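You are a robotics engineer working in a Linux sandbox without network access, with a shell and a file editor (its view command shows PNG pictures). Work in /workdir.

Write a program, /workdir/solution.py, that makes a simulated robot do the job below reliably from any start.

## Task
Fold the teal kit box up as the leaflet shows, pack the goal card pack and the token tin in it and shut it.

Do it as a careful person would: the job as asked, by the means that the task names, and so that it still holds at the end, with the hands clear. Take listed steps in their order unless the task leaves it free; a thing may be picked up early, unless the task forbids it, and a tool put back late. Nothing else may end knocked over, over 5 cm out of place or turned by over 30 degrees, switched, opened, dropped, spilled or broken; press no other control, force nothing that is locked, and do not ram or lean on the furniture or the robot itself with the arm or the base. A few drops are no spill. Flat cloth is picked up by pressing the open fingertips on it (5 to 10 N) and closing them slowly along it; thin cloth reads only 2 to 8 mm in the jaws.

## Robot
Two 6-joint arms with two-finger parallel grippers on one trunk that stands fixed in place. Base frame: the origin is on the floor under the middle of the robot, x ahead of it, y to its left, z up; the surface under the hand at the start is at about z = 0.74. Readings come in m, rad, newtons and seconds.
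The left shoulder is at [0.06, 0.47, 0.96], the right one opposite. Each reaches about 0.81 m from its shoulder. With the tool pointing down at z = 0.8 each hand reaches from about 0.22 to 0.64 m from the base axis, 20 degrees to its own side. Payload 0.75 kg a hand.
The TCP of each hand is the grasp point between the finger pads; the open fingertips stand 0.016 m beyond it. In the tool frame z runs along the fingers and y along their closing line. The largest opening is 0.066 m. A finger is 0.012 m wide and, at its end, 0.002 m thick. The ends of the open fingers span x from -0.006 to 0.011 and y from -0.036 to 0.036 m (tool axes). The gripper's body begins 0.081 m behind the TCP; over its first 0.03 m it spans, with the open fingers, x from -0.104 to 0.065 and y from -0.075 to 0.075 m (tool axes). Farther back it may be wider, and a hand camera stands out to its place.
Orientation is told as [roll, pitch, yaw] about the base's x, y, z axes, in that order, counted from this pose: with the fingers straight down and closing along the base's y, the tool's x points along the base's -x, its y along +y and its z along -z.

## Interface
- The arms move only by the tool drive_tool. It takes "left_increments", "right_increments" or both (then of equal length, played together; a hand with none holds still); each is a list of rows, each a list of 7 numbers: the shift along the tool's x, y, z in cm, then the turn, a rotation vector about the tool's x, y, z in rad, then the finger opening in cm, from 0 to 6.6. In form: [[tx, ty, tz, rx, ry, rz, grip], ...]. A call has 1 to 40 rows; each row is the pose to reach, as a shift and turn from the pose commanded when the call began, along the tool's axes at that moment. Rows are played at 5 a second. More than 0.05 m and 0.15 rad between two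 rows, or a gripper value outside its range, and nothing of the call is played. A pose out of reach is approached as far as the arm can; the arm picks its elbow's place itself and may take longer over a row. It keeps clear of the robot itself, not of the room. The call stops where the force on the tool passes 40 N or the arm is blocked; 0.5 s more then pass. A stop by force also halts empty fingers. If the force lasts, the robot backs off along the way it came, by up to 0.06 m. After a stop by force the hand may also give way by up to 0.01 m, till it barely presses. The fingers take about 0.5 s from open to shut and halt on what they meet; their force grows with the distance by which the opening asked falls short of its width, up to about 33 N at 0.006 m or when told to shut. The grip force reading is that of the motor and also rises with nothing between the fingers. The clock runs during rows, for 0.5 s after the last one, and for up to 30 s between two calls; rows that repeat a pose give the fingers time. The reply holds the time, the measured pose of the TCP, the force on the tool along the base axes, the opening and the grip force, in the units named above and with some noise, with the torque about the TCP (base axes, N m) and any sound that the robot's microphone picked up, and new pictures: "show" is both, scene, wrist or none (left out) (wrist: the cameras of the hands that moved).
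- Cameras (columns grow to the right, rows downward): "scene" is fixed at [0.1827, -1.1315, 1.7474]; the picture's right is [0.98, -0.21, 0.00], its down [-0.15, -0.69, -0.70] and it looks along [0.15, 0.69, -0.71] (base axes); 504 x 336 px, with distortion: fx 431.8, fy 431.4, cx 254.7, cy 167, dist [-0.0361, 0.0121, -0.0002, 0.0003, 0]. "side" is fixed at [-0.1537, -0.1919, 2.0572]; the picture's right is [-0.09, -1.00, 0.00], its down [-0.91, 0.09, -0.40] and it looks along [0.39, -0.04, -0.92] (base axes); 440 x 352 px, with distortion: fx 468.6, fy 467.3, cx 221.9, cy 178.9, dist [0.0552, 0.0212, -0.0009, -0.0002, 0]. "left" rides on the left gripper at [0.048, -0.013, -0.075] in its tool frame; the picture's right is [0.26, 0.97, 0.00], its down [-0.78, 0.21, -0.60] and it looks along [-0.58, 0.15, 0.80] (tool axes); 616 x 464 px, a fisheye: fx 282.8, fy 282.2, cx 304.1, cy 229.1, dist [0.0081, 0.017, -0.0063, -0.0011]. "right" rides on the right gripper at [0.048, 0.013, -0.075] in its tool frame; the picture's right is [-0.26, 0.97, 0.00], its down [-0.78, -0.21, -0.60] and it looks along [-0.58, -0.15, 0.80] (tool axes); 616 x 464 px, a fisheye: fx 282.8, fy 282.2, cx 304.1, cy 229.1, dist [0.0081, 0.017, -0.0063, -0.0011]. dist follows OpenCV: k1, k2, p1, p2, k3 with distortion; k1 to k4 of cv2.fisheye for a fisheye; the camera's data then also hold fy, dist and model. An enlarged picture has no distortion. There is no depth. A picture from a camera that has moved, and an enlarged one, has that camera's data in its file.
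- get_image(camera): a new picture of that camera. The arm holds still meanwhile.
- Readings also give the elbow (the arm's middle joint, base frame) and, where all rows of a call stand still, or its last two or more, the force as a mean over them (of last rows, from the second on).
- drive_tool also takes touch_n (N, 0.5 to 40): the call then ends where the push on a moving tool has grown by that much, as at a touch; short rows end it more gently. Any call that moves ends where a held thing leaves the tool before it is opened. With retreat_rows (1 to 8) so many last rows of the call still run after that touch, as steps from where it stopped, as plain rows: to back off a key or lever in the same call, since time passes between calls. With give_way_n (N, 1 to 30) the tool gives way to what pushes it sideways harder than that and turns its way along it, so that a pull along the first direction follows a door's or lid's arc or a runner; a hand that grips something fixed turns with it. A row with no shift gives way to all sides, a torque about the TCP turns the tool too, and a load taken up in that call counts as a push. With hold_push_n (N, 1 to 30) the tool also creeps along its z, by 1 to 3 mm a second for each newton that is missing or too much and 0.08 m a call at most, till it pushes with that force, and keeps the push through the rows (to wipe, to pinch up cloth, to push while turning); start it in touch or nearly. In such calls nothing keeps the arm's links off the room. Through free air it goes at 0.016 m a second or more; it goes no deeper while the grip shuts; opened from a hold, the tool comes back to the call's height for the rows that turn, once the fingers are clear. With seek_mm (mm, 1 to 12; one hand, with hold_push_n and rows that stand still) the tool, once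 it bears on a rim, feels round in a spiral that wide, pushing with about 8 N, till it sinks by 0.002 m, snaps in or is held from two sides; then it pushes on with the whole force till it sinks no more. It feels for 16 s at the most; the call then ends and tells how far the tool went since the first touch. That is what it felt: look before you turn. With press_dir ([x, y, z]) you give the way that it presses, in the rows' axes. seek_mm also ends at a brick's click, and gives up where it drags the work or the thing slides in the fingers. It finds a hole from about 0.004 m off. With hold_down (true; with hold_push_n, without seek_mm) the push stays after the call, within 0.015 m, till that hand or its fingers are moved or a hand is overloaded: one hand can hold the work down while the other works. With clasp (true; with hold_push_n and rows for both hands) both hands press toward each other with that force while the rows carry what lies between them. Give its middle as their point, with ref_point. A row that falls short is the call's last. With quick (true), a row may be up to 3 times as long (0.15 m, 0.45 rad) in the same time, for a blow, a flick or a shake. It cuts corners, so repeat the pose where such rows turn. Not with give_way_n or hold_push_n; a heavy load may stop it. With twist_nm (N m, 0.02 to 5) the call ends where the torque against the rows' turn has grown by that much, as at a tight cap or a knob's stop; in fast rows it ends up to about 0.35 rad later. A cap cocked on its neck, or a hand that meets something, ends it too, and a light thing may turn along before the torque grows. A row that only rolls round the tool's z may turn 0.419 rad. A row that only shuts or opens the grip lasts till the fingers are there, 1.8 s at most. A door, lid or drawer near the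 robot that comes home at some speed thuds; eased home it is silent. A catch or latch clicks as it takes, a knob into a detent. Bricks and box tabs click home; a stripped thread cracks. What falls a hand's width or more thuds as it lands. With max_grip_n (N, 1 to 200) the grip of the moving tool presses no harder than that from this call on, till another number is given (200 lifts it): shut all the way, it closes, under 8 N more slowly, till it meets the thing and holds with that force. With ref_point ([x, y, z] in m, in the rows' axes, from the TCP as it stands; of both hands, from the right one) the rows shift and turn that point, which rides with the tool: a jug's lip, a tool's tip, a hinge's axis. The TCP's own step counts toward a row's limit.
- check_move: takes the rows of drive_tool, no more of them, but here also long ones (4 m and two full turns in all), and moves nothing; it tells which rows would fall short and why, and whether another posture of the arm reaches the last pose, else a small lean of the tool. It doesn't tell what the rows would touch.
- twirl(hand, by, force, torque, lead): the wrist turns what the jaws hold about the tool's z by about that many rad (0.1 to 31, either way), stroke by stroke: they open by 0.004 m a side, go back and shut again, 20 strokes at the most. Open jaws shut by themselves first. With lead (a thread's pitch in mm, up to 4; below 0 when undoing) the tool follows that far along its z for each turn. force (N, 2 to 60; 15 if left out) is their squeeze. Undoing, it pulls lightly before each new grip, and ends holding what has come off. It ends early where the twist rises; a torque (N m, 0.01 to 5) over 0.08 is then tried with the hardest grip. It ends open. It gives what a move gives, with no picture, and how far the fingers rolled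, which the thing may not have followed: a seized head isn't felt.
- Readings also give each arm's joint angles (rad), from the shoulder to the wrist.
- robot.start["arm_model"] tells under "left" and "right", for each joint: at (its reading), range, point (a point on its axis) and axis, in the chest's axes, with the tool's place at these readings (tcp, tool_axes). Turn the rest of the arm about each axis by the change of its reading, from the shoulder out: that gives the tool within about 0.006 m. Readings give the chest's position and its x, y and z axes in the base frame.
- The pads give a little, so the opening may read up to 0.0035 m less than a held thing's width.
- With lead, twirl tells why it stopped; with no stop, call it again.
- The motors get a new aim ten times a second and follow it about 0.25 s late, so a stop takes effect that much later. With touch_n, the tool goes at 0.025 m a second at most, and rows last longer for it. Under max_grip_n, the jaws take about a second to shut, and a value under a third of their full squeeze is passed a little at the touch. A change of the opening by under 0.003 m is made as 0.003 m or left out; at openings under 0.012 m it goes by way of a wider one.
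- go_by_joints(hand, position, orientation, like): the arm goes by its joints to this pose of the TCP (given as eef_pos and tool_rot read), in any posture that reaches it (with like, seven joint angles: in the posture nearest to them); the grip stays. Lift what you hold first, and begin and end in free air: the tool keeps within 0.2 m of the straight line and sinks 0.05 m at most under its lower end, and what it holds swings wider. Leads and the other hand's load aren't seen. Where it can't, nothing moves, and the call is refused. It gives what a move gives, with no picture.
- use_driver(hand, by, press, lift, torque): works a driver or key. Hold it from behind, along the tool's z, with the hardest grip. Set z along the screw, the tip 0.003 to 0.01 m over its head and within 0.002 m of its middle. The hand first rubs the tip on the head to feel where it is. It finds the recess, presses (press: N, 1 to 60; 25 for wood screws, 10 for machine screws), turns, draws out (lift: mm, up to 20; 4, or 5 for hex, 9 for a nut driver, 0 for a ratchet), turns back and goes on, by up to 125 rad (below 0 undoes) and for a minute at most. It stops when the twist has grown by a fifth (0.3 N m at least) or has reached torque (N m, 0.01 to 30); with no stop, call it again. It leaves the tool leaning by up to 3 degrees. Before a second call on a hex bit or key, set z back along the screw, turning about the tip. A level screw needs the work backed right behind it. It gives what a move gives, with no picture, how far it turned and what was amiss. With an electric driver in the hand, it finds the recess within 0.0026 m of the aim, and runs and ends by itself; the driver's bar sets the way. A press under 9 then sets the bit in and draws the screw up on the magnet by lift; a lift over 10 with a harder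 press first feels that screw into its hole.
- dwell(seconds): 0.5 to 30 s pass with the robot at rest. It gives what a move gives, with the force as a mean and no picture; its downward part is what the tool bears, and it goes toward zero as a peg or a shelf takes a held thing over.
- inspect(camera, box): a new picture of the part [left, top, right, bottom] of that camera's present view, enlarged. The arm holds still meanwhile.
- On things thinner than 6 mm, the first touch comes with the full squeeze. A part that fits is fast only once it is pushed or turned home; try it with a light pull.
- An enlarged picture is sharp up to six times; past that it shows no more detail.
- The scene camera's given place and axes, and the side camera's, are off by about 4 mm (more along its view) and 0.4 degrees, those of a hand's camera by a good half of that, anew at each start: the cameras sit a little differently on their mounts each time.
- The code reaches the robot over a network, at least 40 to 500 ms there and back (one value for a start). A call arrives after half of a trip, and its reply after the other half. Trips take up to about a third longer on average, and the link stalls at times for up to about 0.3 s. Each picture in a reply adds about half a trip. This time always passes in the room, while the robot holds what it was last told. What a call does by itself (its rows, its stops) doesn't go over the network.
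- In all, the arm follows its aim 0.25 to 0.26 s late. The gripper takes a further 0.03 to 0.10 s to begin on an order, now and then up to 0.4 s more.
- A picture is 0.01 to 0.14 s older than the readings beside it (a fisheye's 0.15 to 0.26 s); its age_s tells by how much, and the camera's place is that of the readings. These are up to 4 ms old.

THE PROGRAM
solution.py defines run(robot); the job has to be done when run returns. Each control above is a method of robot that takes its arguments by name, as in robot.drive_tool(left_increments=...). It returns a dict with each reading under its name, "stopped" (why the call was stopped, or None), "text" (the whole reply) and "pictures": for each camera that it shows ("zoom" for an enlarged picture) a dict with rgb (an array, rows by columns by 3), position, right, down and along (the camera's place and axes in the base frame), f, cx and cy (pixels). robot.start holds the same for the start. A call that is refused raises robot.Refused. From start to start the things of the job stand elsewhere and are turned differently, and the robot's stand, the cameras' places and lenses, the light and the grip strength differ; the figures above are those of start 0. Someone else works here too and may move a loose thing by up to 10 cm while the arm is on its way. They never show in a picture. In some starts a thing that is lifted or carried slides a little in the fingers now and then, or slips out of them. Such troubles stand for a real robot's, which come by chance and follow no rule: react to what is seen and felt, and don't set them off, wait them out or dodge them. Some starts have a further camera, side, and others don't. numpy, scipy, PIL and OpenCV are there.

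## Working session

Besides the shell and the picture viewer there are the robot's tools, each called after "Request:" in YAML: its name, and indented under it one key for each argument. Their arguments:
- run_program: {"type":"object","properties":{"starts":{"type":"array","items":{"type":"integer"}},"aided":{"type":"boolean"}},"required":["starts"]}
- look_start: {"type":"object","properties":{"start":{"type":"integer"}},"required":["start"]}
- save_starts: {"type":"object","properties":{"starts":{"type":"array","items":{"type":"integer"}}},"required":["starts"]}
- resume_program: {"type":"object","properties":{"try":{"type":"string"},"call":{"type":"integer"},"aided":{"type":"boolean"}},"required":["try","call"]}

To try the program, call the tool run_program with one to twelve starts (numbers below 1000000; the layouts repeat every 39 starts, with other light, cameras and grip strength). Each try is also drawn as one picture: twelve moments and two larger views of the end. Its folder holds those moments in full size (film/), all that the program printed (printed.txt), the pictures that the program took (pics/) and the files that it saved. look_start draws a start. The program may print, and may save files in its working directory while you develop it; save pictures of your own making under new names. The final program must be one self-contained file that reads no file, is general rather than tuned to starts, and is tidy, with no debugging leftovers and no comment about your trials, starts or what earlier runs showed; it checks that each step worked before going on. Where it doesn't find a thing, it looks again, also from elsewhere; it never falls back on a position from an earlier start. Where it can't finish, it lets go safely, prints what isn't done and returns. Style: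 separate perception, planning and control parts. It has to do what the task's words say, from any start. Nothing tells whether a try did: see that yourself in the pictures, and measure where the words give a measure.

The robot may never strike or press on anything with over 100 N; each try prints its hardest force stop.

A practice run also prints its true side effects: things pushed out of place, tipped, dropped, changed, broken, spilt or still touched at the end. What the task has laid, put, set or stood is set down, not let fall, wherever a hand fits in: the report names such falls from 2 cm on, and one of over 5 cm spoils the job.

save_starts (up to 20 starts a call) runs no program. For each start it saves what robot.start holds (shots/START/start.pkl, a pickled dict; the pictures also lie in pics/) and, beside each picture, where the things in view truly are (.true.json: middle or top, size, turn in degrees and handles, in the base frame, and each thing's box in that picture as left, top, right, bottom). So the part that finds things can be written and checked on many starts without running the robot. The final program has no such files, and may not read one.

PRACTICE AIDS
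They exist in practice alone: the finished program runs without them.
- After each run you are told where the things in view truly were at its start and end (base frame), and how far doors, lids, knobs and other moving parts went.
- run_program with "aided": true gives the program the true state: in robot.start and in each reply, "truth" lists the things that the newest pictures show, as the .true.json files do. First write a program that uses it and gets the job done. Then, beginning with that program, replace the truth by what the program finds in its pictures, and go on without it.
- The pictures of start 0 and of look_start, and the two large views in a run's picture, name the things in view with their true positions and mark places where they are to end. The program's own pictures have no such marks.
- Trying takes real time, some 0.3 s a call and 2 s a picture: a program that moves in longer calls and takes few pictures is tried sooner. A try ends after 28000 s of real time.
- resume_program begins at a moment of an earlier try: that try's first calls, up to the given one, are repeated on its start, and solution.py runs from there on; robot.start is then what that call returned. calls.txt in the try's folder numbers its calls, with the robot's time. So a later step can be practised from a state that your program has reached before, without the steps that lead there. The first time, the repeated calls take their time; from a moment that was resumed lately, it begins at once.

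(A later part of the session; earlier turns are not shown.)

Request:
run_program:
  starts: [1,3,4,5,8,9,10,15]
  aided: true

```text
start 1: the program ran to its end; ended at 1077 s after 407 calls; force stops 2, the hardest at 40 N; side effects: none; picture: runs/073_start1/film.png
truly, at the start (base frame, m): teal kit box middle [0.288, -0.027, 0.741], turned -25.0 degrees; goal card pack middle [0.555, -0.123, 0.749], turned -167.0 degrees; teal kit box inside top [0.289, -0.025, 0.743], turned -25.0 degrees; token tin middle [0.516, 0.104, 0.749], turned 133.0 degrees; teal kit box lid middle [0.365, 0.137, 0.741], turned to 0.0 degrees (shut 90.0, open 0.0); teal kit box lid flap middle [0.4, 0.213, 0.741], turned to 0.0 degrees (shut 90.0, open 0.0); teal kit box left lid wing middle [0.279, 0.18, 0.741], turned to 0.0 degrees (shut 90.0, open 0.0); teal kit box right lid wing middle [0.453, 0.099, 0.741], turned to 0.0 degrees (shut 90.0, open 0.0); teal kit box back wall middle [0.327, 0.057, 0.741], turned to -0.0 degrees (shut 90.0, open 0.0); teal kit box right front ear middle [0.343, -0.158, 0.741], turned to -0.0 degrees (shut 90.0, open 0.0); teal kit box left back ear middle [0.232, 0.102, 0.741], turned to 0.0 degrees (shut 90.0, open 0.0); teal kit box right back ear middle [0.423, 0.012, 0.741], turned to 0.0 degrees (shut 90.0, open 0.0); teal kit box inner wall middle [0.227, -0.156, 0.741], turned to 0.0 degrees (shut 90.0, open 0.0); teal kit box wall top middle [0.238, -0.134, 0.741], turned to -0.0 degrees (shut 90.0, open 0.0); teal kit box right side middle [0.384, -0.072, 0.741], turned to 0.0 degrees (shut 90.0, open 0.0); teal kit box front wall middle [0.248, -0.111, 0.741], turned to -0.0 degrees (shut 90.0, open 0.0)
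truly, at the end (base frame, m): teal kit box middle [0.31, -0.039, 0.741], turned -4.0 degrees; goal card pack middle [0.343, -0.036, 0.752], turned 176.0 degrees; teal kit box inside top [0.31, -0.038, 0.743], turned -4.0 degrees; token tin middle [0.272, -0.035, 0.752], turned 157.0 degrees; teal kit box wall top middle [0.306, -0.108, 0.785], turned to 88.0 degrees (shut 90.0, open 0.0); teal kit box right front ear middle [0.363, -0.111, 0.763], turned to 89.5 degrees (shut 90.0, open 0.0); teal kit box front wall middle [0.306, -0.111, 0.763], turned to 89.3 degrees (shut 90.0, open 0.0); teal kit box inner wall middle [0.306, -0.104, 0.764], turned to 91.1 degrees (shut 90.0, open 0.0); teal kit box lid flap middle [0.306, -0.099, 0.761], turned to 84.0 degrees (shut 90.0, open 0.0); teal kit box back wall middle [0.315, 0.033, 0.763], turned to 87.3 degrees (shut 90.0, open 0.0); teal kit box lid middle [0.311, -0.032, 0.781], turned to 95.5 degrees (shut 90.0, open 0.0); teal kit box right back ear middle [0.374, 0.025, 0.763], turned to 89.4 degrees (shut 90.0, open 0.0); teal kit box left front ear middle [0.249, -0.104, 0.763], turned to 89.5 degrees (shut 90.0, open 0.0); teal kit box right lid wing middle [0.388, -0.039, 0.765], turned to 95.1 degrees (shut 90.0, open 0.0); teal kit box right side middle [0.394, -0.045, 0.763], turned to 89.7 degrees (shut 90.0, open 0.0); teal kit box left back ear middle [0.255, 0.033, 0.763], turned to 89.4 degrees (shut 90.0, open 0.0)
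truly, parts that move: teal kit box lid turns from 90 (shut) to 0 (open) degrees: 0 at the start, 0 to 95.5 on the way, 95.5 at the end; teal kit box lid flap turns from 90 (shut) to 0 (open) degrees: 0 at the start, 0 to 129.8 on the way, 84 at the end; teal kit box left lid wing turns from 90 (shut) to 0 (open) degrees: 0 at the start, 0 to 172 on the way, 94.6 at the end; teal kit box right lid wing turns from 90 (shut) to 0 (open) degrees: 0 at the start, 0 to 172 on the way, 95.1 at the end; teal kit box back wall turns from 90 (shut) to 0 (open) degrees: -0 at the start, -1.6 to 90.6 on the way, 87.3 at the end; teal kit box right front ear turns from 90 (shut) to 0 (open) degrees: -0 at the start, -20 to 171.9 on the way, 89.5 at the end; teal kit box left back ear turns from 90 (shut) to 0 (open) degrees: 0 at the start, -21.2 to 165.8 on the way, 89.4 at the end; teal kit box right back ear turns from 90 (shut) to 0 (open) degrees: 0 at the start, -24.3 to 162.5 on the way, 89.4 at the end

start 3: the program ran to its end; ended at 743 s after 263 calls; force stops 1, the hardest at 40 N; side effects: none; picture: runs/073_start3/film.png
truly, at the start (base frame, m): teal kit box middle [0.329, 0.003, 0.741], turned -13.0 degrees; goal card pack middle [0.513, -0.021, 0.749], turned -144.0 degrees; teal kit box inside top [0.329, 0.005, 0.743], turned -13.0 degrees; token tin middle [0.527, 0.134, 0.749], turned -116.0 degrees; teal kit box lid middle [0.37, 0.18, 0.741], turned to 0.0 degrees (shut 90.0, open 0.0); teal kit box right front ear middle [0.41, -0.114, 0.741], turned to -0.0 degrees (shut 90.0, open 0.0); teal kit box back wall middle [0.35, 0.094, 0.741], turned to -0.0 degrees (shut 90.0, open 0.0); teal kit box right lid wing middle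 [0.464, 0.161, 0.741], turned to 0.0 degrees (shut 90.0, open 0.0); teal kit box wall top middle [0.302, -0.112, 0.741], turned to -0.0 degrees (shut 90.0, open 0.0); teal kit box lid flap middle [0.389, 0.261, 0.741], turned to 0.0 degrees (shut 90.0, open 0.0); teal kit box inner wall middle [0.297, -0.136, 0.741], turned to 0.0 degrees (shut 90.0, open 0.0); teal kit box front wall middle [0.308, -0.088, 0.741], turned to -0.0 degrees (shut 90.0, open 0.0); teal kit box right back ear middle [0.452, 0.069, 0.741], turned to 0.0 degrees (shut 90.0, open 0.0); teal kit box left lid wing middle [0.277, 0.204, 0.741], turned to 0.0 degrees (shut 90.0, open 0.0); teal kit box right side middle [0.432, -0.021, 0.741], turned to 0.0 degrees (shut 90.0, open 0.0); teal kit box left back ear middle [0.247, 0.117, 0.741], turned to 0.0 degrees (shut 90.0, open 0.0)
truly, at the end (base frame, m): teal kit box middle [0.387, 0.081, 0.742], turned 18.0 degrees; goal card pack middle [0.553, -0.043, 0.749], turned -161.0 degrees; teal kit box inside top [0.387, 0.082, 0.743], turned 18.0 degrees; token tin middle [0.527, 0.134, 0.749], turned -116.0 degrees; teal kit box right lid wing middle [0.421, 0.28, 0.769], turned to 0.0 degrees (shut 90.0, open 0.0); teal kit box right back ear middle [0.431, 0.167, 0.77], turned to 89.9 degrees (shut 90.0, open 0.0); teal kit box left front ear middle [0.342, 0.0, 0.772], turned to 102.9 degrees (shut 90.0, open 0.0); teal kit box right front ear middle [0.473, 0.034, 0.771], turned to 84.2 degrees (shut 90.0, open 0.0); teal kit box lid middle [0.331, 0.248, 0.768], turned to 23.0 degrees (shut 90.0, open 0.0); teal kit box lid flap middle [0.307, 0.32, 0.8], turned to 1.3 degrees (shut 90.0, open 0.0); teal kit box wall top middle [0.425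, -0.031, 0.742], turned to 0.4 degrees (shut 90.0, open 0.0); teal kit box inner wall middle [0.432, -0.055, 0.742], turned to 0.9 degrees (shut 90.0, open 0.0); teal kit box front wall middle [0.417, -0.008, 0.742], turned to 0.1 degrees (shut 90.0, open 0.0); teal kit box right side middle [0.474, 0.11, 0.762], turned to 68.5 degrees (shut 90.0, open 0.0); teal kit box back wall middle [0.358, 0.169, 0.742], turned to -0.0 degrees (shut 90.0, open 0.0); teal kit box left side middle [0.299, 0.051, 0.761], turned to 65.6 degrees (shut 90.0, open 0.0)
truly, parts that move: teal kit box lid turns from 90 (shut) to 0 (open) degrees: 0 at the start, 0 to 29.2 on the way, 23 at the end; teal kit box right front ear turns from 90 (shut) to 0 (open) degrees: -0 at the start, -11 to 154.5 on the way, 84.2 at the end; teal kit box back wall turns from 90 (shut) to 0 (open) degrees: -0 at the start, -11.8 to 1.3 on the way, -0 at the end; teal kit box right lid wing turns from 90 (shut) to 0 (open) degrees: 0 at the start, 0 to 0 on the way, 0 at the end; teal kit box wall top turns from 90 (shut) to 0 (open) degrees: -0 at the start, -0.1 to 0.5 on the way, 0.4 at the end; teal kit box lid flap turns from 90 (shut) to 0 (open) degrees: 0 at the start, 0 to 1.5 on the way, 1.3 at the end; teal kit box inner wall turns from 90 (shut) to 0 (open) degrees: 0 at the start, 0 to 1.3 on the way, 0.9 at the end; teal kit box front wall turns from 90 (shut) to 0 (open) degrees: -0 at the start, -2.2 to 2.6 on the way, 0.1 at the end

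start 4: the program ran to its end; ended at 700 s after 263 calls; force stops 1, the hardest at 40 N; side effects: none; picture: runs/073_start4/film.png
truly, at the start (base frame, m): teal kit box middle [0.291, 0.011, 0.741], turned 30.0 degrees; goal card pack middle [0.482, -0.078, 0.749], turned 2.0 degrees; teal kit box inside top [0.29, 0.012, 0.743], turned 30.0 degrees; token tin middle [0.456, 0.125, 0.749], turned -113.0 degrees; teal kit box right back ear middle [0.337, 0.144, 0.741], turned to 0.0 degrees (shut 90.0, open 0.0); teal kit box right side middle [0.383, 0.063, 0.741], turned to 0.0 degrees (shut 90.0, open 0.0); teal kit box back wall middle [0.245, 0.092, 0.741], turned to -0.0 degrees (shut 90.0, open 0.0); teal kit box right lid wing middle [0.283, 0.218, 0.741], turned to 0.0 degrees (shut 90.0, open 0.0); teal kit box lid middle [0.202, 0.169, 0.741], turned to 0.0 degrees (shut 90.0, open 0.0); teal kit box wall top middle [0.35, -0.092, 0.741], turned to 0.0 degrees (shut 90.0, open 0.0); teal kit box inner wall middle [0.362, -0.113, 0.741], turned to 0.0 degrees (shut 90.0, open 0.0); teal kit box front wall middle [0.337, -0.07, 0.741], turned to -0.0 degrees (shut 90.0, open 0.0); teal kit box left front ear middle [0.247, -0.124, 0.741], turned to -0.0 degrees (shut 90.0, open 0.0); teal kit box right front ear middle [0.43, -0.02, 0.741], turned to -0.0 degrees (shut 90.0, open 0.0); teal kit box left back ear middle [0.154, 0.039, 0.741], turned to 0.0 degrees (shut 90.0, open 0.0); teal kit box left side middle [0.199, -0.041, 0.741], turned to 0.0 degrees (shut 90.0, open 0.0)
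truly, at the end (base frame, m): teal kit box middle [0.374, 0.087, 0.742], turned 18.0 degrees; goal card pack middle [0.538, 0.005, 0.749], turned 17.0 degrees; teal kit box inside top [0.374, 0.088, 0.743], turned 18.0 degrees; token tin middle [0.514, 0.105, 0.749], turned -107.0 degrees; teal kit box right lid wing middle [0.409, 0.286, 0.768], turned to 0.1 degrees (shut 90.0, open 0.0); teal kit box right back ear middle [0.416, 0.173, 0.769], turned to 87.6 degrees (shut 90.0, open 0.0); teal kit box left front ear middle [0.328, 0.006, 0.772], turned to 102.8 degrees (shut 90.0, open 0.0); teal kit box right front ear middle [0.458, 0.039, 0.769], turned to 83.2 degrees (shut 90.0, open 0.0); teal kit box lid middle [0.319, 0.254, 0.767], turned to 22.9 degrees (shut 90.0, open 0.0); teal kit box lid flap middle [0.295, 0.327, 0.8], turned to 1.3 degrees (shut 90.0, open 0.0); teal kit box wall top middle [0.412, -0.025, 0.742], turned to 0.1 degrees (shut 90.0, open 0.0); teal kit box inner wall middle [0.419, -0.049, 0.742], turned to 0.8 degrees (shut 90.0, open 0.0); teal kit box front wall middle [0.404, -0.002, 0.742], turned to -0.0 degrees (shut 90.0, open 0.0); teal kit box right side middle [0.46, 0.115, 0.762], turned to 74.3 degrees (shut 90.0, open 0.0); teal kit box back wall middle [0.345, 0.175, 0.742], turned to -0.0 degrees (shut 90.0, open 0.0); teal kit box left side middle [0.286, 0.057, 0.761], turned to 64.8 degrees (shut 90.0, open 0.0)
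truly, parts that move: teal kit box right back ear turns from 90 (shut) to 0 (open) degrees: 0 at the start, -25.6 to 163 on the way, 87.6 at the end; teal kit box right side turns from 90 (shut) to 0 (open) degrees: 0 at the start, 0 to 145.3 on the way, 74.3 at the end; teal kit box back wall turns from 90 (shut) to 0 (open) degrees: -0 at the start, -2.4 to 2.1 on the way, -0 at the end; teal kit box right lid wing turns from 90 (shut) to 0 (open) degrees: 0 at the start, 0 to 0.1 on the way, 0.1 at the end; teal kit box lid turns from 90 (shut) to 0 (open) degrees: 0 at the start, 0 to 29.4 on the way, 22.9 at the end; teal kit box wall top turns from 90 (shut) to 0 (open) degrees: 0 at the start, -0.2 to 0.4 on the way, 0.1 at the end; teal kit box inner wall turns from 90 (shut) to 0 (open) degrees: 0 at the start, 0 to 1.2 on the way, 0.8 at the end; teal kit box front wall turns from 90 (shut) to 0 (open) degrees: -0 at the start, -2.1 to 1.8 on the way, -0 at the end

start 5: the program ran to its end; ended at 273 s after 83 calls; force stops 0; side effects: none; picture: runs/073_start5/film.png
truly, at the start (base frame, m): teal kit box middle [0.251, 0.018, 0.741], turned -11.0 degrees; goal card pack middle [0.485, -0.062, 0.749], turned -56.0 degrees; teal kit box inside top [0.251, 0.02, 0.743], turned -11.0 degrees; token tin middle [0.443, 0.092, 0.749], turned -137.0 degrees; teal kit box right lid wing middle [0.38, 0.18, 0.741], turned to 0.0 degrees (shut 90.0, open 0.0); teal kit box lid middle [0.285, 0.196, 0.741], turned to -0.0 degrees (shut 90.0, open 0.0); teal kit box lid flap middle [0.301, 0.278, 0.741], turned to 0.0 degrees (shut 90.0, open 0.0); teal kit box right back ear middle [0.372, 0.089, 0.741], turned to 0.0 degrees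 (shut 90.0, open 0.0); teal kit box back wall middle [0.268, 0.109, 0.741], turned to -0.0 degrees (shut 90.0, open 0.0); teal kit box left lid wing middle [0.192, 0.217, 0.741], turned to 0.0 degrees (shut 90.0, open 0.0); teal kit box front wall middle [0.233, -0.074, 0.741], turned to -0.0 degrees (shut 90.0, open 0.0); teal kit box wall top middle [0.228, -0.098, 0.741], turned to -0.0 degrees (shut 90.0, open 0.0); teal kit box inner wall middle [0.223, -0.122, 0.741], turned to 0.0 degrees (shut 90.0, open 0.0); teal kit box right front ear middle [0.336, -0.096, 0.741], turned to -0.0 degrees (shut 90.0, open 0.0); teal kit box left back ear middle [0.165, 0.129, 0.741], turned to 0.0 degrees (shut 90.0, open 0.0); teal kit box right side middle [0.354, -0.002, 0.741], turned to 0.0 degrees (shut 90.0, open 0.0)
truly, at the end (base frame, m): teal kit box middle [0.251, 0.018, 0.741], turned -11.0 degrees; goal card pack middle [0.495, -0.055, 0.749], turned -41.0 degrees; teal kit box inside top [0.251, 0.02, 0.743], turned -11.0 degrees; token tin middle [0.541, 0.136, 0.749], turned -136.0 degrees; teal kit box right front ear middle [0.336, -0.096, 0.741], turned to -0.0 degrees (shut 90.0, open 0.0); teal kit box lid middle [0.285, 0.196, 0.741], turned to -0.0 degrees (shut 90.0, open 0.0); teal kit box right lid wing middle [0.38, 0.18, 0.741], turned to 0.0 degrees (shut 90.0, open 0.0); teal kit box back wall middle [0.268, 0.109, 0.741], turned to -0.0 degrees (shut 90.0, open 0.0); teal kit box right back ear middle [0.372, 0.089, 0.741], turned to 0.0 degrees (shut 90.0, open 0.0); teal kit box front wall middle [0.233, -0.074, 0.741], turned to -0.0 degrees (shut 90.0, open 0.0); teal kit box right side middle [0.354, -0.002, 0.741], turned to 0.0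 degrees (shut 90.0, open 0.0); teal kit box wall top middle [0.228, -0.098, 0.741], turned to -0.0 degrees (shut 90.0, open 0.0); teal kit box inner wall middle [0.223, -0.122, 0.741], turned to 0.0 degrees (shut 90.0, open 0.0); teal kit box lid flap middle [0.301, 0.278, 0.741], turned to 0.0 degrees (shut 90.0, open 0.0); teal kit box left lid wing middle [0.192, 0.217, 0.741], turned to 0.0 degrees (shut 90.0, open 0.0); teal kit box left back ear middle [0.165, 0.129, 0.741], turned to 0.0 degrees (shut 90.0, open 0.0)
truly, parts that move: teal kit box right lid wing turns from 90 (shut) to 0 (open) degrees: 0 at the start, 0 to 0 on the way, 0 at the end; teal kit box lid turns from 90 (shut) to 0 (open) degrees: -0 at the start, -0 to -0 on the way, -0 at the end; teal kit box lid flap turns from 90 (shut) to 0 (open) degrees: 0 at the start, 0 to 0 on the way, 0 at the end; teal kit box right back ear turns from 90 (shut) to 0 (open) degrees: 0 at the start, 0 to 0 on the way, 0 at the end; teal kit box back wall turns from 90 (shut) to 0 (open) degrees: -0 at the start, -0 to -0 on the way, -0 at the end; teal kit box left lid wing turns from 90 (shut) to 0 (open) degrees: 0 at the start, 0 to 0 on the way, 0 at the end; teal kit box front wall turns from 90 (shut) to 0 (open) degrees: -0 at the start, -0 to -0 on the way, -0 at the end; teal kit box wall top turns from 90 (shut) to 0 (open) degrees: -0 at the start, -0 to -0 on the way, -0 at the end

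start 8: the program ran to its end; ended at 249 s after 83 calls; force stops 0; side effects: none; picture: runs/073_start8/film.png
truly, at the start (base frame, m): teal kit box middle [0.263, -0.008, 0.741], turned 6.0 degrees; goal card pack middle [0.476, -0.055, 0.749], turned 15.0 degrees; teal kit box inside top [0.263, -0.007, 0.743], turned 6.0 degrees; token tin middle [0.463, 0.113, 0.749], turned 23.0 degrees; teal kit box wall top middle [0.275, -0.126, 0.741], turned to -0.0 degrees (shut 90.0, open 0.0); teal kit box inner wall middle [0.278, -0.15, 0.741], turned to 0.0 degrees (shut 90.0, open 0.0); teal kit box right front ear middle [0.378, -0.093, 0.741], turned to -0.0 degrees (shut 90.0, open 0.0); teal kit box front wall middle [0.273, -0.101, 0.741], turned to -0.0 degrees (shut 90.0, open 0.0); teal kit box right side middle [0.368, 0.002, 0.741], turned to 0.0 degrees (shut 90.0, open 0.0); teal kit box left front ear middle [0.168, -0.114, 0.741], turned to -0.0 degrees (shut 90.0, open 0.0); teal kit box left side middle [0.158, -0.019, 0.741], turned to 0.0 degrees (shut 90.0, open 0.0); teal kit box right lid wing middle [0.34, 0.184, 0.741], turned to 0.0 degrees (shut 90.0, open 0.0); teal kit box lid middle [0.245, 0.172, 0.741], turned to 0.0 degrees (shut 90.0, open 0.0); teal kit box right back ear middle [0.359, 0.094, 0.741], turned to 0.0 degrees (shut 90.0, open 0.0); teal kit box back wall middle [0.254, 0.084, 0.741], turned to -0.0 degrees (shut 90.0, open 0.0); teal kit box lid flap middle [0.236, 0.255, 0.741], turned to 0.0 degrees (shut 90.0, open 0.0)
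truly, at the end (base frame, m): teal kit box middle [0.263, -0.008, 0.741], turned 6.0 degrees; goal card pack middle [0.476, -0.056, 0.749], turned 14.0 degrees; teal kit box inside top [0.263, -0.007, 0.743], turned 6.0 degrees; token tin middle [0.545, 0.122, 0.749], turned 23.0 degrees; teal kit box right lid wing middle [0.34, 0.184, 0.741], turned to 0.0 degrees (shut 90.0, open 0.0); teal kit box right back ear middle [0.359, 0.094, 0.741], turned to 0.0 degrees (shut 90.0, open 0.0); teal kit box wall top middle [0.275, -0.126, 0.741], turned to -0.0 degrees (shut 90.0, open 0.0); teal kit box front wall middle [0.273, -0.101, 0.741], turned to -0.0 degrees (shut 90.0, open 0.0); teal kit box right front ear middle [0.378, -0.093, 0.741], turned to -0.0 degrees (shut 90.0, open 0.0); teal kit box inner wall middle [0.278, -0.15, 0.741], turned to 0.0 degrees (shut 90.0, open 0.0); teal kit box lid middle [0.245, 0.172, 0.741], turned to 0.0 degrees (shut 90.0, open 0.0); teal kit box back wall middle [0.254, 0.084, 0.741], turned to -0.0 degrees (shut 90.0, open 0.0); teal kit box right side middle [0.368, 0.002, 0.741], turned to 0.0 degrees (shut 90.0, open 0.0); teal kit box lid flap middle [0.236, 0.255, 0.741], turned to 0.0 degrees (shut 90.0, open 0.0); teal kit box left front ear middle [0.168, -0.114, 0.741], turned to -0.0 degrees (shut 90.0, open 0.0); teal kit box left lid wing middle [0.149, 0.165, 0.741], turned to 0.0 degrees (shut 90.0, open 0.0)
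truly, parts that move: teal kit box wall top turns from 90 (shut) to 0 (open) degrees: -0 at the start, -0 to -0 on the way, -0 at the end; teal kit box inner wall turns from 90 (shut) to 0 (open) degrees: 0 at the start, 0 to 0 on the way, 0 at the end; teal kit box right front ear turns from 90 (shut) to 0 (open) degrees: -0 at the start, -0 to -0 on the way, -0 at the end; teal kit box front wall turns from 90 (shut) to 0 (open) degrees: -0 at the start, -0 to -0 on the way, -0 at the end; teal kit box right side turns from 90 (shut) to 0 (open) degrees: 0 at the start, 0 to 0 on the way, 0 at the end; teal kit box left front ear turns from 90 (shut) to 0 (open) degrees: -0 at the start, -0 to -0 on the way, -0 at the end; teal kit box left side turns from 90 (shut) to 0 (open) degrees: 0 at the start, 0 to 0 on the way, 0 at the end; teal kit box right lid wing turns from 90 (shut) to 0 (open) degrees: 0 at the start, 0 to 0 on the way, 0 at the end

start 9: the program ran to its end; ended at 119 s after 59 calls; force stops 0; side effects: none; picture: runs/073_start9/film.png
truly, at the start (base frame, m): teal kit box middle [0.279, 0.116, 0.741], turned 17.0 degrees; goal card pack middle [0.518, 0.02, 0.749], turned -123.0 degrees; teal kit box inside top [0.278, 0.118, 0.743], turned 17.0 degrees; token tin middle [0.437, 0.2, 0.749], turned -169.0 degrees; teal kit box inner wall middle [0.319, -0.02, 0.741], turned to -0.0 degrees (shut 90.0, open 0.0); teal kit box wall top middle [0.312, 0.003, 0.741], turned to -0.0 degrees (shut 90.0, open 0.0); teal kit box front wall middle [0.305, 0.027, 0.741], turned to -0.0 degrees (shut 90.0, open 0.0); teal kit box right front ear middle [0.407, 0.055, 0.741], turned to -0.0 degrees (shut 90.0, open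 0.0); teal kit box left front ear middle [0.205, -0.005, 0.741], turned to -0.0 degrees (shut 90.0, open 0.0); teal kit box right side middle [0.38, 0.146, 0.741], turned to 0.0 degrees (shut 90.0, open 0.0); teal kit box left side middle [0.177, 0.086, 0.741], turned to 0.0 degrees (shut 90.0, open 0.0); teal kit box back wall middle [0.252, 0.206, 0.741], turned to -0.0 degrees (shut 90.0, open 0.0); teal kit box right back ear middle [0.353, 0.235, 0.741], turned to 0.0 degrees (shut 90.0, open 0.0); teal kit box right lid wing middle [0.318, 0.32, 0.741], turned to 0.0 degrees (shut 90.0, open 0.0); teal kit box left back ear middle [0.151, 0.175, 0.741], turned to 0.0 degrees (shut 90.0, open 0.0); teal kit box lid middle [0.227, 0.29, 0.741], turned to -0.0 degrees (shut 90.0, open 0.0)
truly, at the end (base frame, m): teal kit box middle [0.279, 0.116, 0.741], turned 17.0 degrees; goal card pack middle [0.518, 0.02, 0.749], turned -123.0 degrees; teal kit box inside top [0.278, 0.118, 0.743], turned 17.0 degrees; token tin middle [0.437, 0.2, 0.749], turned -169.0 degrees; teal kit box wall top middle [0.312, 0.003, 0.741], turned to -0.0 degrees (shut 90.0, open 0.0); teal kit box inner wall middle [0.319, -0.02, 0.741], turned to -0.0 degrees (shut 90.0, open 0.0); teal kit box front wall middle [0.305, 0.027, 0.741], turned to -0.0 degrees (shut 90.0, open 0.0); teal kit box right back ear middle [0.353, 0.235, 0.741], turned to 0.0 degrees (shut 90.0, open 0.0); teal kit box right lid wing middle [0.318, 0.32, 0.741], turned to 0.0 degrees (shut 90.0, open 0.0); teal kit box right front ear middle [0.407, 0.055, 0.741], turned to -0.0 degrees (shut 90.0, open 0.0); teal kit box back wall middle [0.252, 0.206, 0.741], turned to -0.0 degrees (shut 90.0, open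 0.0); teal kit box lid middle [0.227, 0.29, 0.741], turned to -0.0 degrees (shut 90.0, open 0.0); teal kit box left front ear middle [0.205, -0.005, 0.741], turned to -0.0 degrees (shut 90.0, open 0.0); teal kit box right side middle [0.38, 0.146, 0.741], turned to 0.0 degrees (shut 90.0, open 0.0); teal kit box lid flap middle [0.203, 0.37, 0.741], turned to -0.0 degrees (shut 90.0, open 0.0); teal kit box left side middle [0.177, 0.086, 0.741], turned to 0.0 degrees (shut 90.0, open 0.0)
truly, parts that move: teal kit box inner wall turns from 90 (shut) to 0 (open) degrees: -0 at the start, -0 to -0 on the way, -0 at the end; teal kit box wall top turns from 90 (shut) to 0 (open) degrees: -0 at the start, -0 to -0 on the way, -0 at the end; teal kit box front wall turns from 90 (shut) to 0 (open) degrees: -0 at the start, -0 to -0 on the way, -0 at the end; teal kit box right front ear turns from 90 (shut) to 0 (open) degrees: -0 at the start, -0 to -0 on the way, -0 at the end; teal kit box left front ear turns from 90 (shut) to 0 (open) degrees: -0 at the start, -0 to -0 on the way, -0 at the end; teal kit box right side turns from 90 (shut) to 0 (open) degrees: 0 at the start, 0 to 0 on the way, 0 at the end; teal kit box left side turns from 90 (shut) to 0 (open) degrees: 0 at the start, 0 to 0 on the way, 0 at the end; teal kit box back wall turns from 90 (shut) to 0 (open) degrees: -0 at the start, -0 to -0 on the way, -0 at the end

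start 10: the program ran to its end; ended at 1042 s after 303 calls; force stops 0; side effects: wheel leaflet was pushed out of place; picture: runs/073_start10/film.png
truly, at the start (base frame, m): teal kit box middle [0.309, 0.082, 0.741], turned 16.0 degrees; goal card pack middle [0.504, -0.024, 0.749], turned -100.0 degrees; teal kit box inside top [0.308, 0.084, 0.743], turned 16.0 degrees; token tin middle [0.524, 0.087, 0.749], turned 121.0 degrees; teal kit box right back ear middle [0.384, 0.201, 0.741], turned to 0.0 degrees (shut 90.0, open 0.0); teal kit box right lid wing middle [0.348, 0.285, 0.741], turned to 0.0 degrees (shut 90.0, open 0.0); teal kit box back wall middle [0.282, 0.171, 0.741], turned to -0.0 degrees (shut 90.0, open 0.0); teal kit box right side middle [0.41, 0.112, 0.741], turned to 0.0 degrees (shut 90.0, open 0.0); teal kit box lid middle [0.257, 0.256, 0.741], turned to -0.0 degrees (shut 90.0, open 0.0); teal kit box lid flap middle [0.234, 0.336, 0.741], turned to -0.0 degrees (shut 90.0, open 0.0); teal kit box left back ear middle [0.181, 0.141, 0.741], turned to 0.0 degrees (shut 90.0, open 0.0); teal kit box left lid wing middle [0.165, 0.231, 0.741], turned to 0.0 degrees (shut 90.0, open 0.0); teal kit box right front ear middle [0.437, 0.02, 0.741], turned to -0.0 degrees (shut 90.0, open 0.0); teal kit box front wall middle [0.335, -0.008, 0.741], turned to -0.0 degrees (shut 90.0, open 0.0); teal kit box left side middle [0.207, 0.052, 0.741], turned to 0.0 degrees (shut 90.0, open 0.0); teal kit box left front ear middle [0.234, -0.039, 0.741], turned to -0.0 degrees (shut 90.0, open 0.0)
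truly, at the end (base frame, m): teal kit box middle [0.451, 0.125, 0.742], turned 29.0 degrees; goal card pack middle [0.205, -0.392, 0.752], turned 168.0 degrees; teal kit box inside top [0.45, 0.127, 0.743], turned 29.0 degrees; token tin middle [0.574, 0.139, 0.749], turned 117.0 degrees; teal kit box left front ear middle [0.42, -0.001, 0.763], turned to 9.6 degrees (shut 90.0, open 0.0); teal kit box right back ear middle [0.484, 0.25, 0.762], turned to -8.7 degrees (shut 90.0, open 0.0); teal kit box lid middle [0.365, 0.279, 0.767], turned to 22.7 degrees (shut 90.0, open 0.0); teal kit box right lid wing middle [0.447, 0.328, 0.768], turned to 0.0 degrees (shut 90.0, open 0.0); teal kit box left side middle [0.37, 0.08, 0.761], turned to 64.4 degrees (shut 90.0, open 0.0); teal kit box lid flap middle [0.327, 0.346, 0.8], turned to 1.4 degrees (shut 90.0, open 0.0); teal kit box wall top middle [0.509, 0.023, 0.742], turned to 0.1 degrees (shut 90.0, open 0.0); teal kit box inner wall middle [0.521, 0.001, 0.742], turned to 0.5 degrees (shut 90.0, open 0.0); teal kit box front wall middle [0.497, 0.044, 0.742], turned to -0.0 degrees (shut 90.0, open 0.0); teal kit box right side middle [0.526, 0.168, 0.763], turned to 84.6 degrees (shut 90.0, open 0.0); teal kit box back wall middle [0.405, 0.207, 0.742], turned to -0.0 degrees (shut 90.0, open 0.0); teal kit box left back ear middle [0.324, 0.16, 0.761], turned to -0.2 degrees (shut 90.0, open 0.0)
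truly, parts that move: teal kit box right back ear turns from 90 (shut) to 0 (open) degrees: 0 at the start, -22.4 to 1.4 on the way, -8.7 at the end; teal kit box right lid wing turns from 90 (shut) to 0 (open) degrees: 0 at the start, 0 to 0 on the way, 0 at the end; teal kit box back wall turns from 90 (shut) to 0 (open) degrees: -0 at the start, -2.7 to 0.8 on the way, -0 at the end; teal kit box right side turns from 90 (shut) to 0 (open) degrees: 0 at the start, 0 to 144.1 on the way, 84.6 at the end; teal kit box lid turns from 90 (shut) to 0 (open) degrees: -0 at the start, -0 to 29.6 on the way, 22.7 at the end; teal kit box lid flap turns from 90 (shut) to 0 (open) degrees: -0 at the start, -0 to 1.5 on the way, 1.4 at the end; teal kit box left back ear turns from 90 (shut) to 0 (open) degrees: 0 at the start, -0.2 to 1.4 on the way, -0.2 at the end; teal kit box left lid wing turns from 90 (shut) to 0 (open) degrees: 0 at the start, 0 to 0 on the way, 0 at the end

start 15: the program ran to its end; ended at 549 s after 216 calls; force stops 1, the hardest at 40 N; side effects: none; picture: runs/073_start15/film.png
truly, at the start (base frame, m): teal kit box middle [0.303, -0.032, 0.741], turned 12.0 degrees; goal card pack middle [0.526, -0.07, 0.749], turned 84.0 degrees; teal kit box inside top [0.303, -0.03, 0.743], turned 12.0 degrees; token tin middle [0.477, 0.193, 0.749], turned 107.0 degrees; teal kit box right lid wing middle [0.36, 0.168, 0.741], turned to 0.0 degrees (shut 90.0, open 0.0); teal kit box front wall middle [0.322, -0.123, 0.741], turned to -0.0 degrees (shut 90.0, open 0.0); teal kit box wall top middle [0.327, -0.148, 0.741], turned to -0.0 degrees (shut 90.0, open 0.0); teal kit box inner wall middle [0.332, -0.172,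 0.741], turned to 0.0 degrees (shut 90.0, open 0.0); teal kit box lid middle [0.267, 0.146, 0.741], turned to 0.0 degrees (shut 90.0, open 0.0); teal kit box right back ear middle [0.388, 0.08, 0.741], turned to 0.0 degrees (shut 90.0, open 0.0); teal kit box lid flap middle [0.25, 0.228, 0.741], turned to 0.0 degrees (shut 90.0, open 0.0); teal kit box left front ear middle [0.219, -0.146, 0.741], turned to -0.0 degrees (shut 90.0, open 0.0); teal kit box right front ear middle [0.426, -0.104, 0.741], turned to -0.0 degrees (shut 90.0, open 0.0); teal kit box back wall middle [0.285, 0.06, 0.741], turned to -0.0 degrees (shut 90.0, open 0.0); teal kit box left side middle [0.2, -0.053, 0.741], turned to 0.0 degrees (shut 90.0, open 0.0); teal kit box right side middle [0.407, -0.011, 0.741], turned to 0.0 degrees (shut 90.0, open 0.0)
truly, at the end (base frame, m): teal kit box middle [0.384, 0.052, 0.742], turned -42.0 degrees; goal card pack middle [0.568, -0.074, 0.749], turned 76.0 degrees; teal kit box inside top [0.385, 0.053, 0.743], turned -42.0 degrees; token tin middle [0.483, 0.195, 0.749], turned 112.0 degrees; teal kit box inner wall middle [0.289, -0.054, 0.742], turned to 0.9 degrees (shut 90.0, open 0.0); teal kit box right front ear middle [0.385, -0.047, 0.771], turned to 79.7 degrees (shut 90.0, open 0.0); teal kit box wall top middle [0.305, -0.036, 0.742], turned to 0.2 degrees (shut 90.0, open 0.0); teal kit box left lid wing middle [0.43, 0.246, 0.777], turned to 0.0 degrees (shut 90.0, open 0.0); teal kit box left back ear middle [0.382, 0.149, 0.769], turned to 84.2 degrees (shut 90.0, open 0.0); teal kit box front wall middle [0.322, -0.017, 0.742], turned to -0.6 degrees (shut 90.0, open 0.0); teal kit box left side middle [0.317, 0.113,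 0.762], turned to 73.5 degrees (shut 90.0, open 0.0); teal kit box left front ear middle [0.253, 0.042, 0.762], turned to -1.8 degrees (shut 90.0, open 0.0); teal kit box right side middle [0.452, -0.009, 0.762], turned to 69.2 degrees (shut 90.0, open 0.0); teal kit box lid middle [0.5, 0.18, 0.776], turned to 30.7 degrees (shut 90.0, open 0.0); teal kit box lid flap middle [0.548, 0.233, 0.818], turned to 1.3 degrees (shut 90.0, open 0.0); teal kit box back wall middle [0.447, 0.121, 0.742], turned to 0.1 degrees (shut 90.0, open 0.0)
truly, parts that move: teal kit box right lid wing turns from 90 (shut) to 0 (open) degrees: 0 at the start, 0 to 0.1 on the way, 0.1 at the end; teal kit box front wall turns from 90 (shut) to 0 (open) degrees: -0 at the start, -1.5 to 2.2 on the way, -0.6 at the end; teal kit box wall top turns from 90 (shut) to 0 (open) degrees: -0 at the start, -0 to 0.2 on the way, 0.2 at the end; teal kit box inner wall turns from 90 (shut) to 0 (open) degrees: 0 at the start, 0 to 1 on the way, 0.9 at the end; teal kit box lid turns from 90 (shut) to 0 (open) degrees: 0 at the start, 0 to 32.5 on the way, 30.7 at the end; teal kit box right back ear turns from 90 (shut) to 0 (open) degrees: 0 at the start, -10.2 to 162.9 on the way, 86.4 at the end; teal kit box lid flap turns from 90 (shut) to 0 (open) degrees: 0 at the start, 0 to 1.5 on the way, 1.3 at the end; teal kit box left front ear turns from 90 (shut) to 0 (open) degrees: -0 at the start, -15.1 to 24.3 on the way, -1.8 at the end
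```

```bash
cd /workdir && python3 tools/brief.py 073 2200
```

```text
073_start1: room 648 240 474 -240 #0 > !(right hand): 40 N! d(33 13 12) > lid29 #1 > Fs81 Fbe=-9/-8 #2 > !(right hand): 40 N! d(20 17 1) Ns81 Nbe=7/-7 #3 > hover 84>92 d24 Nbe=8/-7 Fbe87 Nbe=7/-7 #4 > hover 87>93 d14 Nbe=3/-7 Ns72 Nbe88 #5 d(11 6 3) Ffe54 > +20 Fs73 Ffe92 #6 > Nfe55 +20 Nfe92 #7 > iw56/52 #8 > hover 89>96 d18 > hover 84>93 d11 ~cc fw89 wt87 iw91 #9 > Nw95 #10 > Fw95 #11 flap58 #12 bw46/38 lid21/32 flap66/58 #13 [grp12 lid32 201 -46] [grg19 s78 32 4] [tlg0 s76 -38 3] #14 bw87 lid95 DONE t1077
073_start3: room 642 278 432 -208 #0 [grp8 200 9] [grp9 219 -3] > lid29 #1 > Fs77 #2 > hover 92>99 d18 !(right hand): 40 N! d(17 9 5) Ns82 Nbe=5/-6 #3 > Nbe=7/-6 Fbe90 Nbe=7/-6 #4 > Nbe=1/-6 !(left hand): the arm was blocked (hand on something outside)! Nbe76 Nbe90 #5 Fs68 Ffe84 #6 > Nfe54 +20 Ns72 Nfe93 +20 Nfe99 m3+20 Nfe101 +20 Nfe102 EXC Trouble('could not turn in the near front ear') [('work', 227), ('g', 57), ('fold', 198)] t742
073_start4: room 596 278 390 -196 #0 [tlp-6 239 -29] [glp-8 185 -134] [glp-12 195 -132] > d(-2 -12 6) lid29 #1 > hover 75>80 d112 Fs82 Fbe=0/-10 #2 > hover 82>96 d8 Fbe=-10/-10 !(right hand): 40 N! d(26 13 5) Ns81 Nbe=6/-7 #3 > Nbe=5/-7 Fbe87 Nbe=5/-7 #4 [glp-8 !the goal card pack has moved! Nbe=5/-7 233 22] > Nbe=5/-7 Ns72 Nbe88 #5 Ffe83 #6 > hover 81>89 d26 Nfe54 +20 Ns71 Nfe94 +20 Nfe100 +20 Nfe101 +20 Nfe102 EXC Trouble('could not turn in the near front ear') [('work', 227), ('g', 57), ('fold', 198)] t700
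073_start5: room 594 288 378 -190 #0 [tlg-6 263 170] [glp-10 255 -25 E9] [glp-10 255 -25 E9] [glp-10 254 -24 E9] [glp-9 254 -24 E9] [glp-9 253 -24 E9] [glp-9 253 -24 E9] [glp-9 254 -24 E9] EXC Trouble('there is no room to crease the lid') [('work', 227), ('g', 57), ('fold', 189), ('prepare', 179), ('make_room', 169)] t273
073_start8: room 590 278 384 -214 #0 [tlg-8 294 99] [grp-9 208 -69] [grp-9 208 -70] [grp-9 208 -70] [grp-9 207 -70] [grp-9 208 -69] [grp-9 207 -69] [grp-9 208 -69] EXC Trouble('there is no room to crease the lid') [('work', 227), ('g', 57), ('fold', 189), ('prepare', 179), ('make_room', 169)] t249
073_start9: room 590 326 374 -154 #0 [tlp-7 !a pose is out of the right arm's reach! 175 36] [tlp-7 !a pose is out of the right arm's reach! 176 36] [tlp-7 !a pose is out of the right arm's reach! 176 36] [tlp-7 !a pose is out of the right arm's reach! 176 36] [tlp-7 !a pose is out of the right arm's reach! 176 36] [tlp-7 !a pose is out of the right arm's reach! 176 36] [tlp-7 !a pose is out of the right arm's reach! 176 36] [tlp-7 !a pose is out of the right arm's reach! 176 36] EXC Trouble('there is no room to crease the lid') [('work', 227), ('g', 57), ('fold', 189), ('prepare', 179), ('make_room', 169)] t118
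073_start10: room 594 272 378 -220 #0 [grg-7 -151 -400] > lid29 #1 > d(25 -30 19) > d(11 -12 8) > Fs64 +20 Fs84 Ffe=7/-6 Fbe=-8/-8 #2 > Ffe=6/-6 d(21 16 11) Ffe=6/-6 Ns64 > d(7 44 11) Ffe=8/-6 > d(7 44 11) Ffe=7/-6 > d(7 44 11) Ffe=8/-6 > d(7 44 11) Ffe=8/-6 > d(7 44 11) Ffe=8/-6 > d(7 44 11) Ffe=7/-6 > d(7 44 11) Ffe=8/-6 > d(7 44 11) Ffe=8/-6 m-1+20 hover 82>90 d100 d(22 15 7) Ffe=7/-6 Ns64 > d(15 18 24) Ffe=7/-6 > d(15 18 24) Ffe=7/-6 > d(15 18 24) Ffe=6/-6 > d(15 18 24) Ffe=7/-6 > d(15 18 24) Ffe=7/-6 > d(15 18 24) Ffe=6/-6 > d(15 18 24) Ffe=6/-6 > d(15 18 24) Ffe=6/-6 m-10+40 hover 83>91 d114 d(16 38 -7) Ns64 > d(17 42 17) > d(17 42 17) > d(17 42 17) > d(17 42 17) > d(18 43 17) > d(17 42 17) > d(17 42 17) > d(17 42 17) EXC Trouble('there is no room to raise the near side') [('work', 227), ('g', 57), ('fold', 189), ('prepare', 179), ('make_room', 169)] t1042
073_start15: room 650 278 444 -216 #0 [grp7 212 -82] [grp7 236 -95] > lid29 #1 > d(11 -23 16) > d(10 0 4) Fs77 #2 > hover 91>96 d8 !(right hand): 40 N! d(19 15 6) Ns80 Nbe=6/-6 #3 > Nbe=8/-6 Fbe86 Nbe=9/-6 #4 > Nbe=5/-6 d(9 -12 -6) Nbe=-1/-2 > hover 87>92 d10 Ns73 Nbe84 #5 Ffe79 #6 [tlg-1 !the token tin has moved! EXC Trouble("the token tin isn't found") [('work', 227), ('g', 57), ('fold', 189), ('prepare', 179), ('make_room', 163), ('shift_thing', 80), ('shift_thing', 151), ('find_things', 99)] t548
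```

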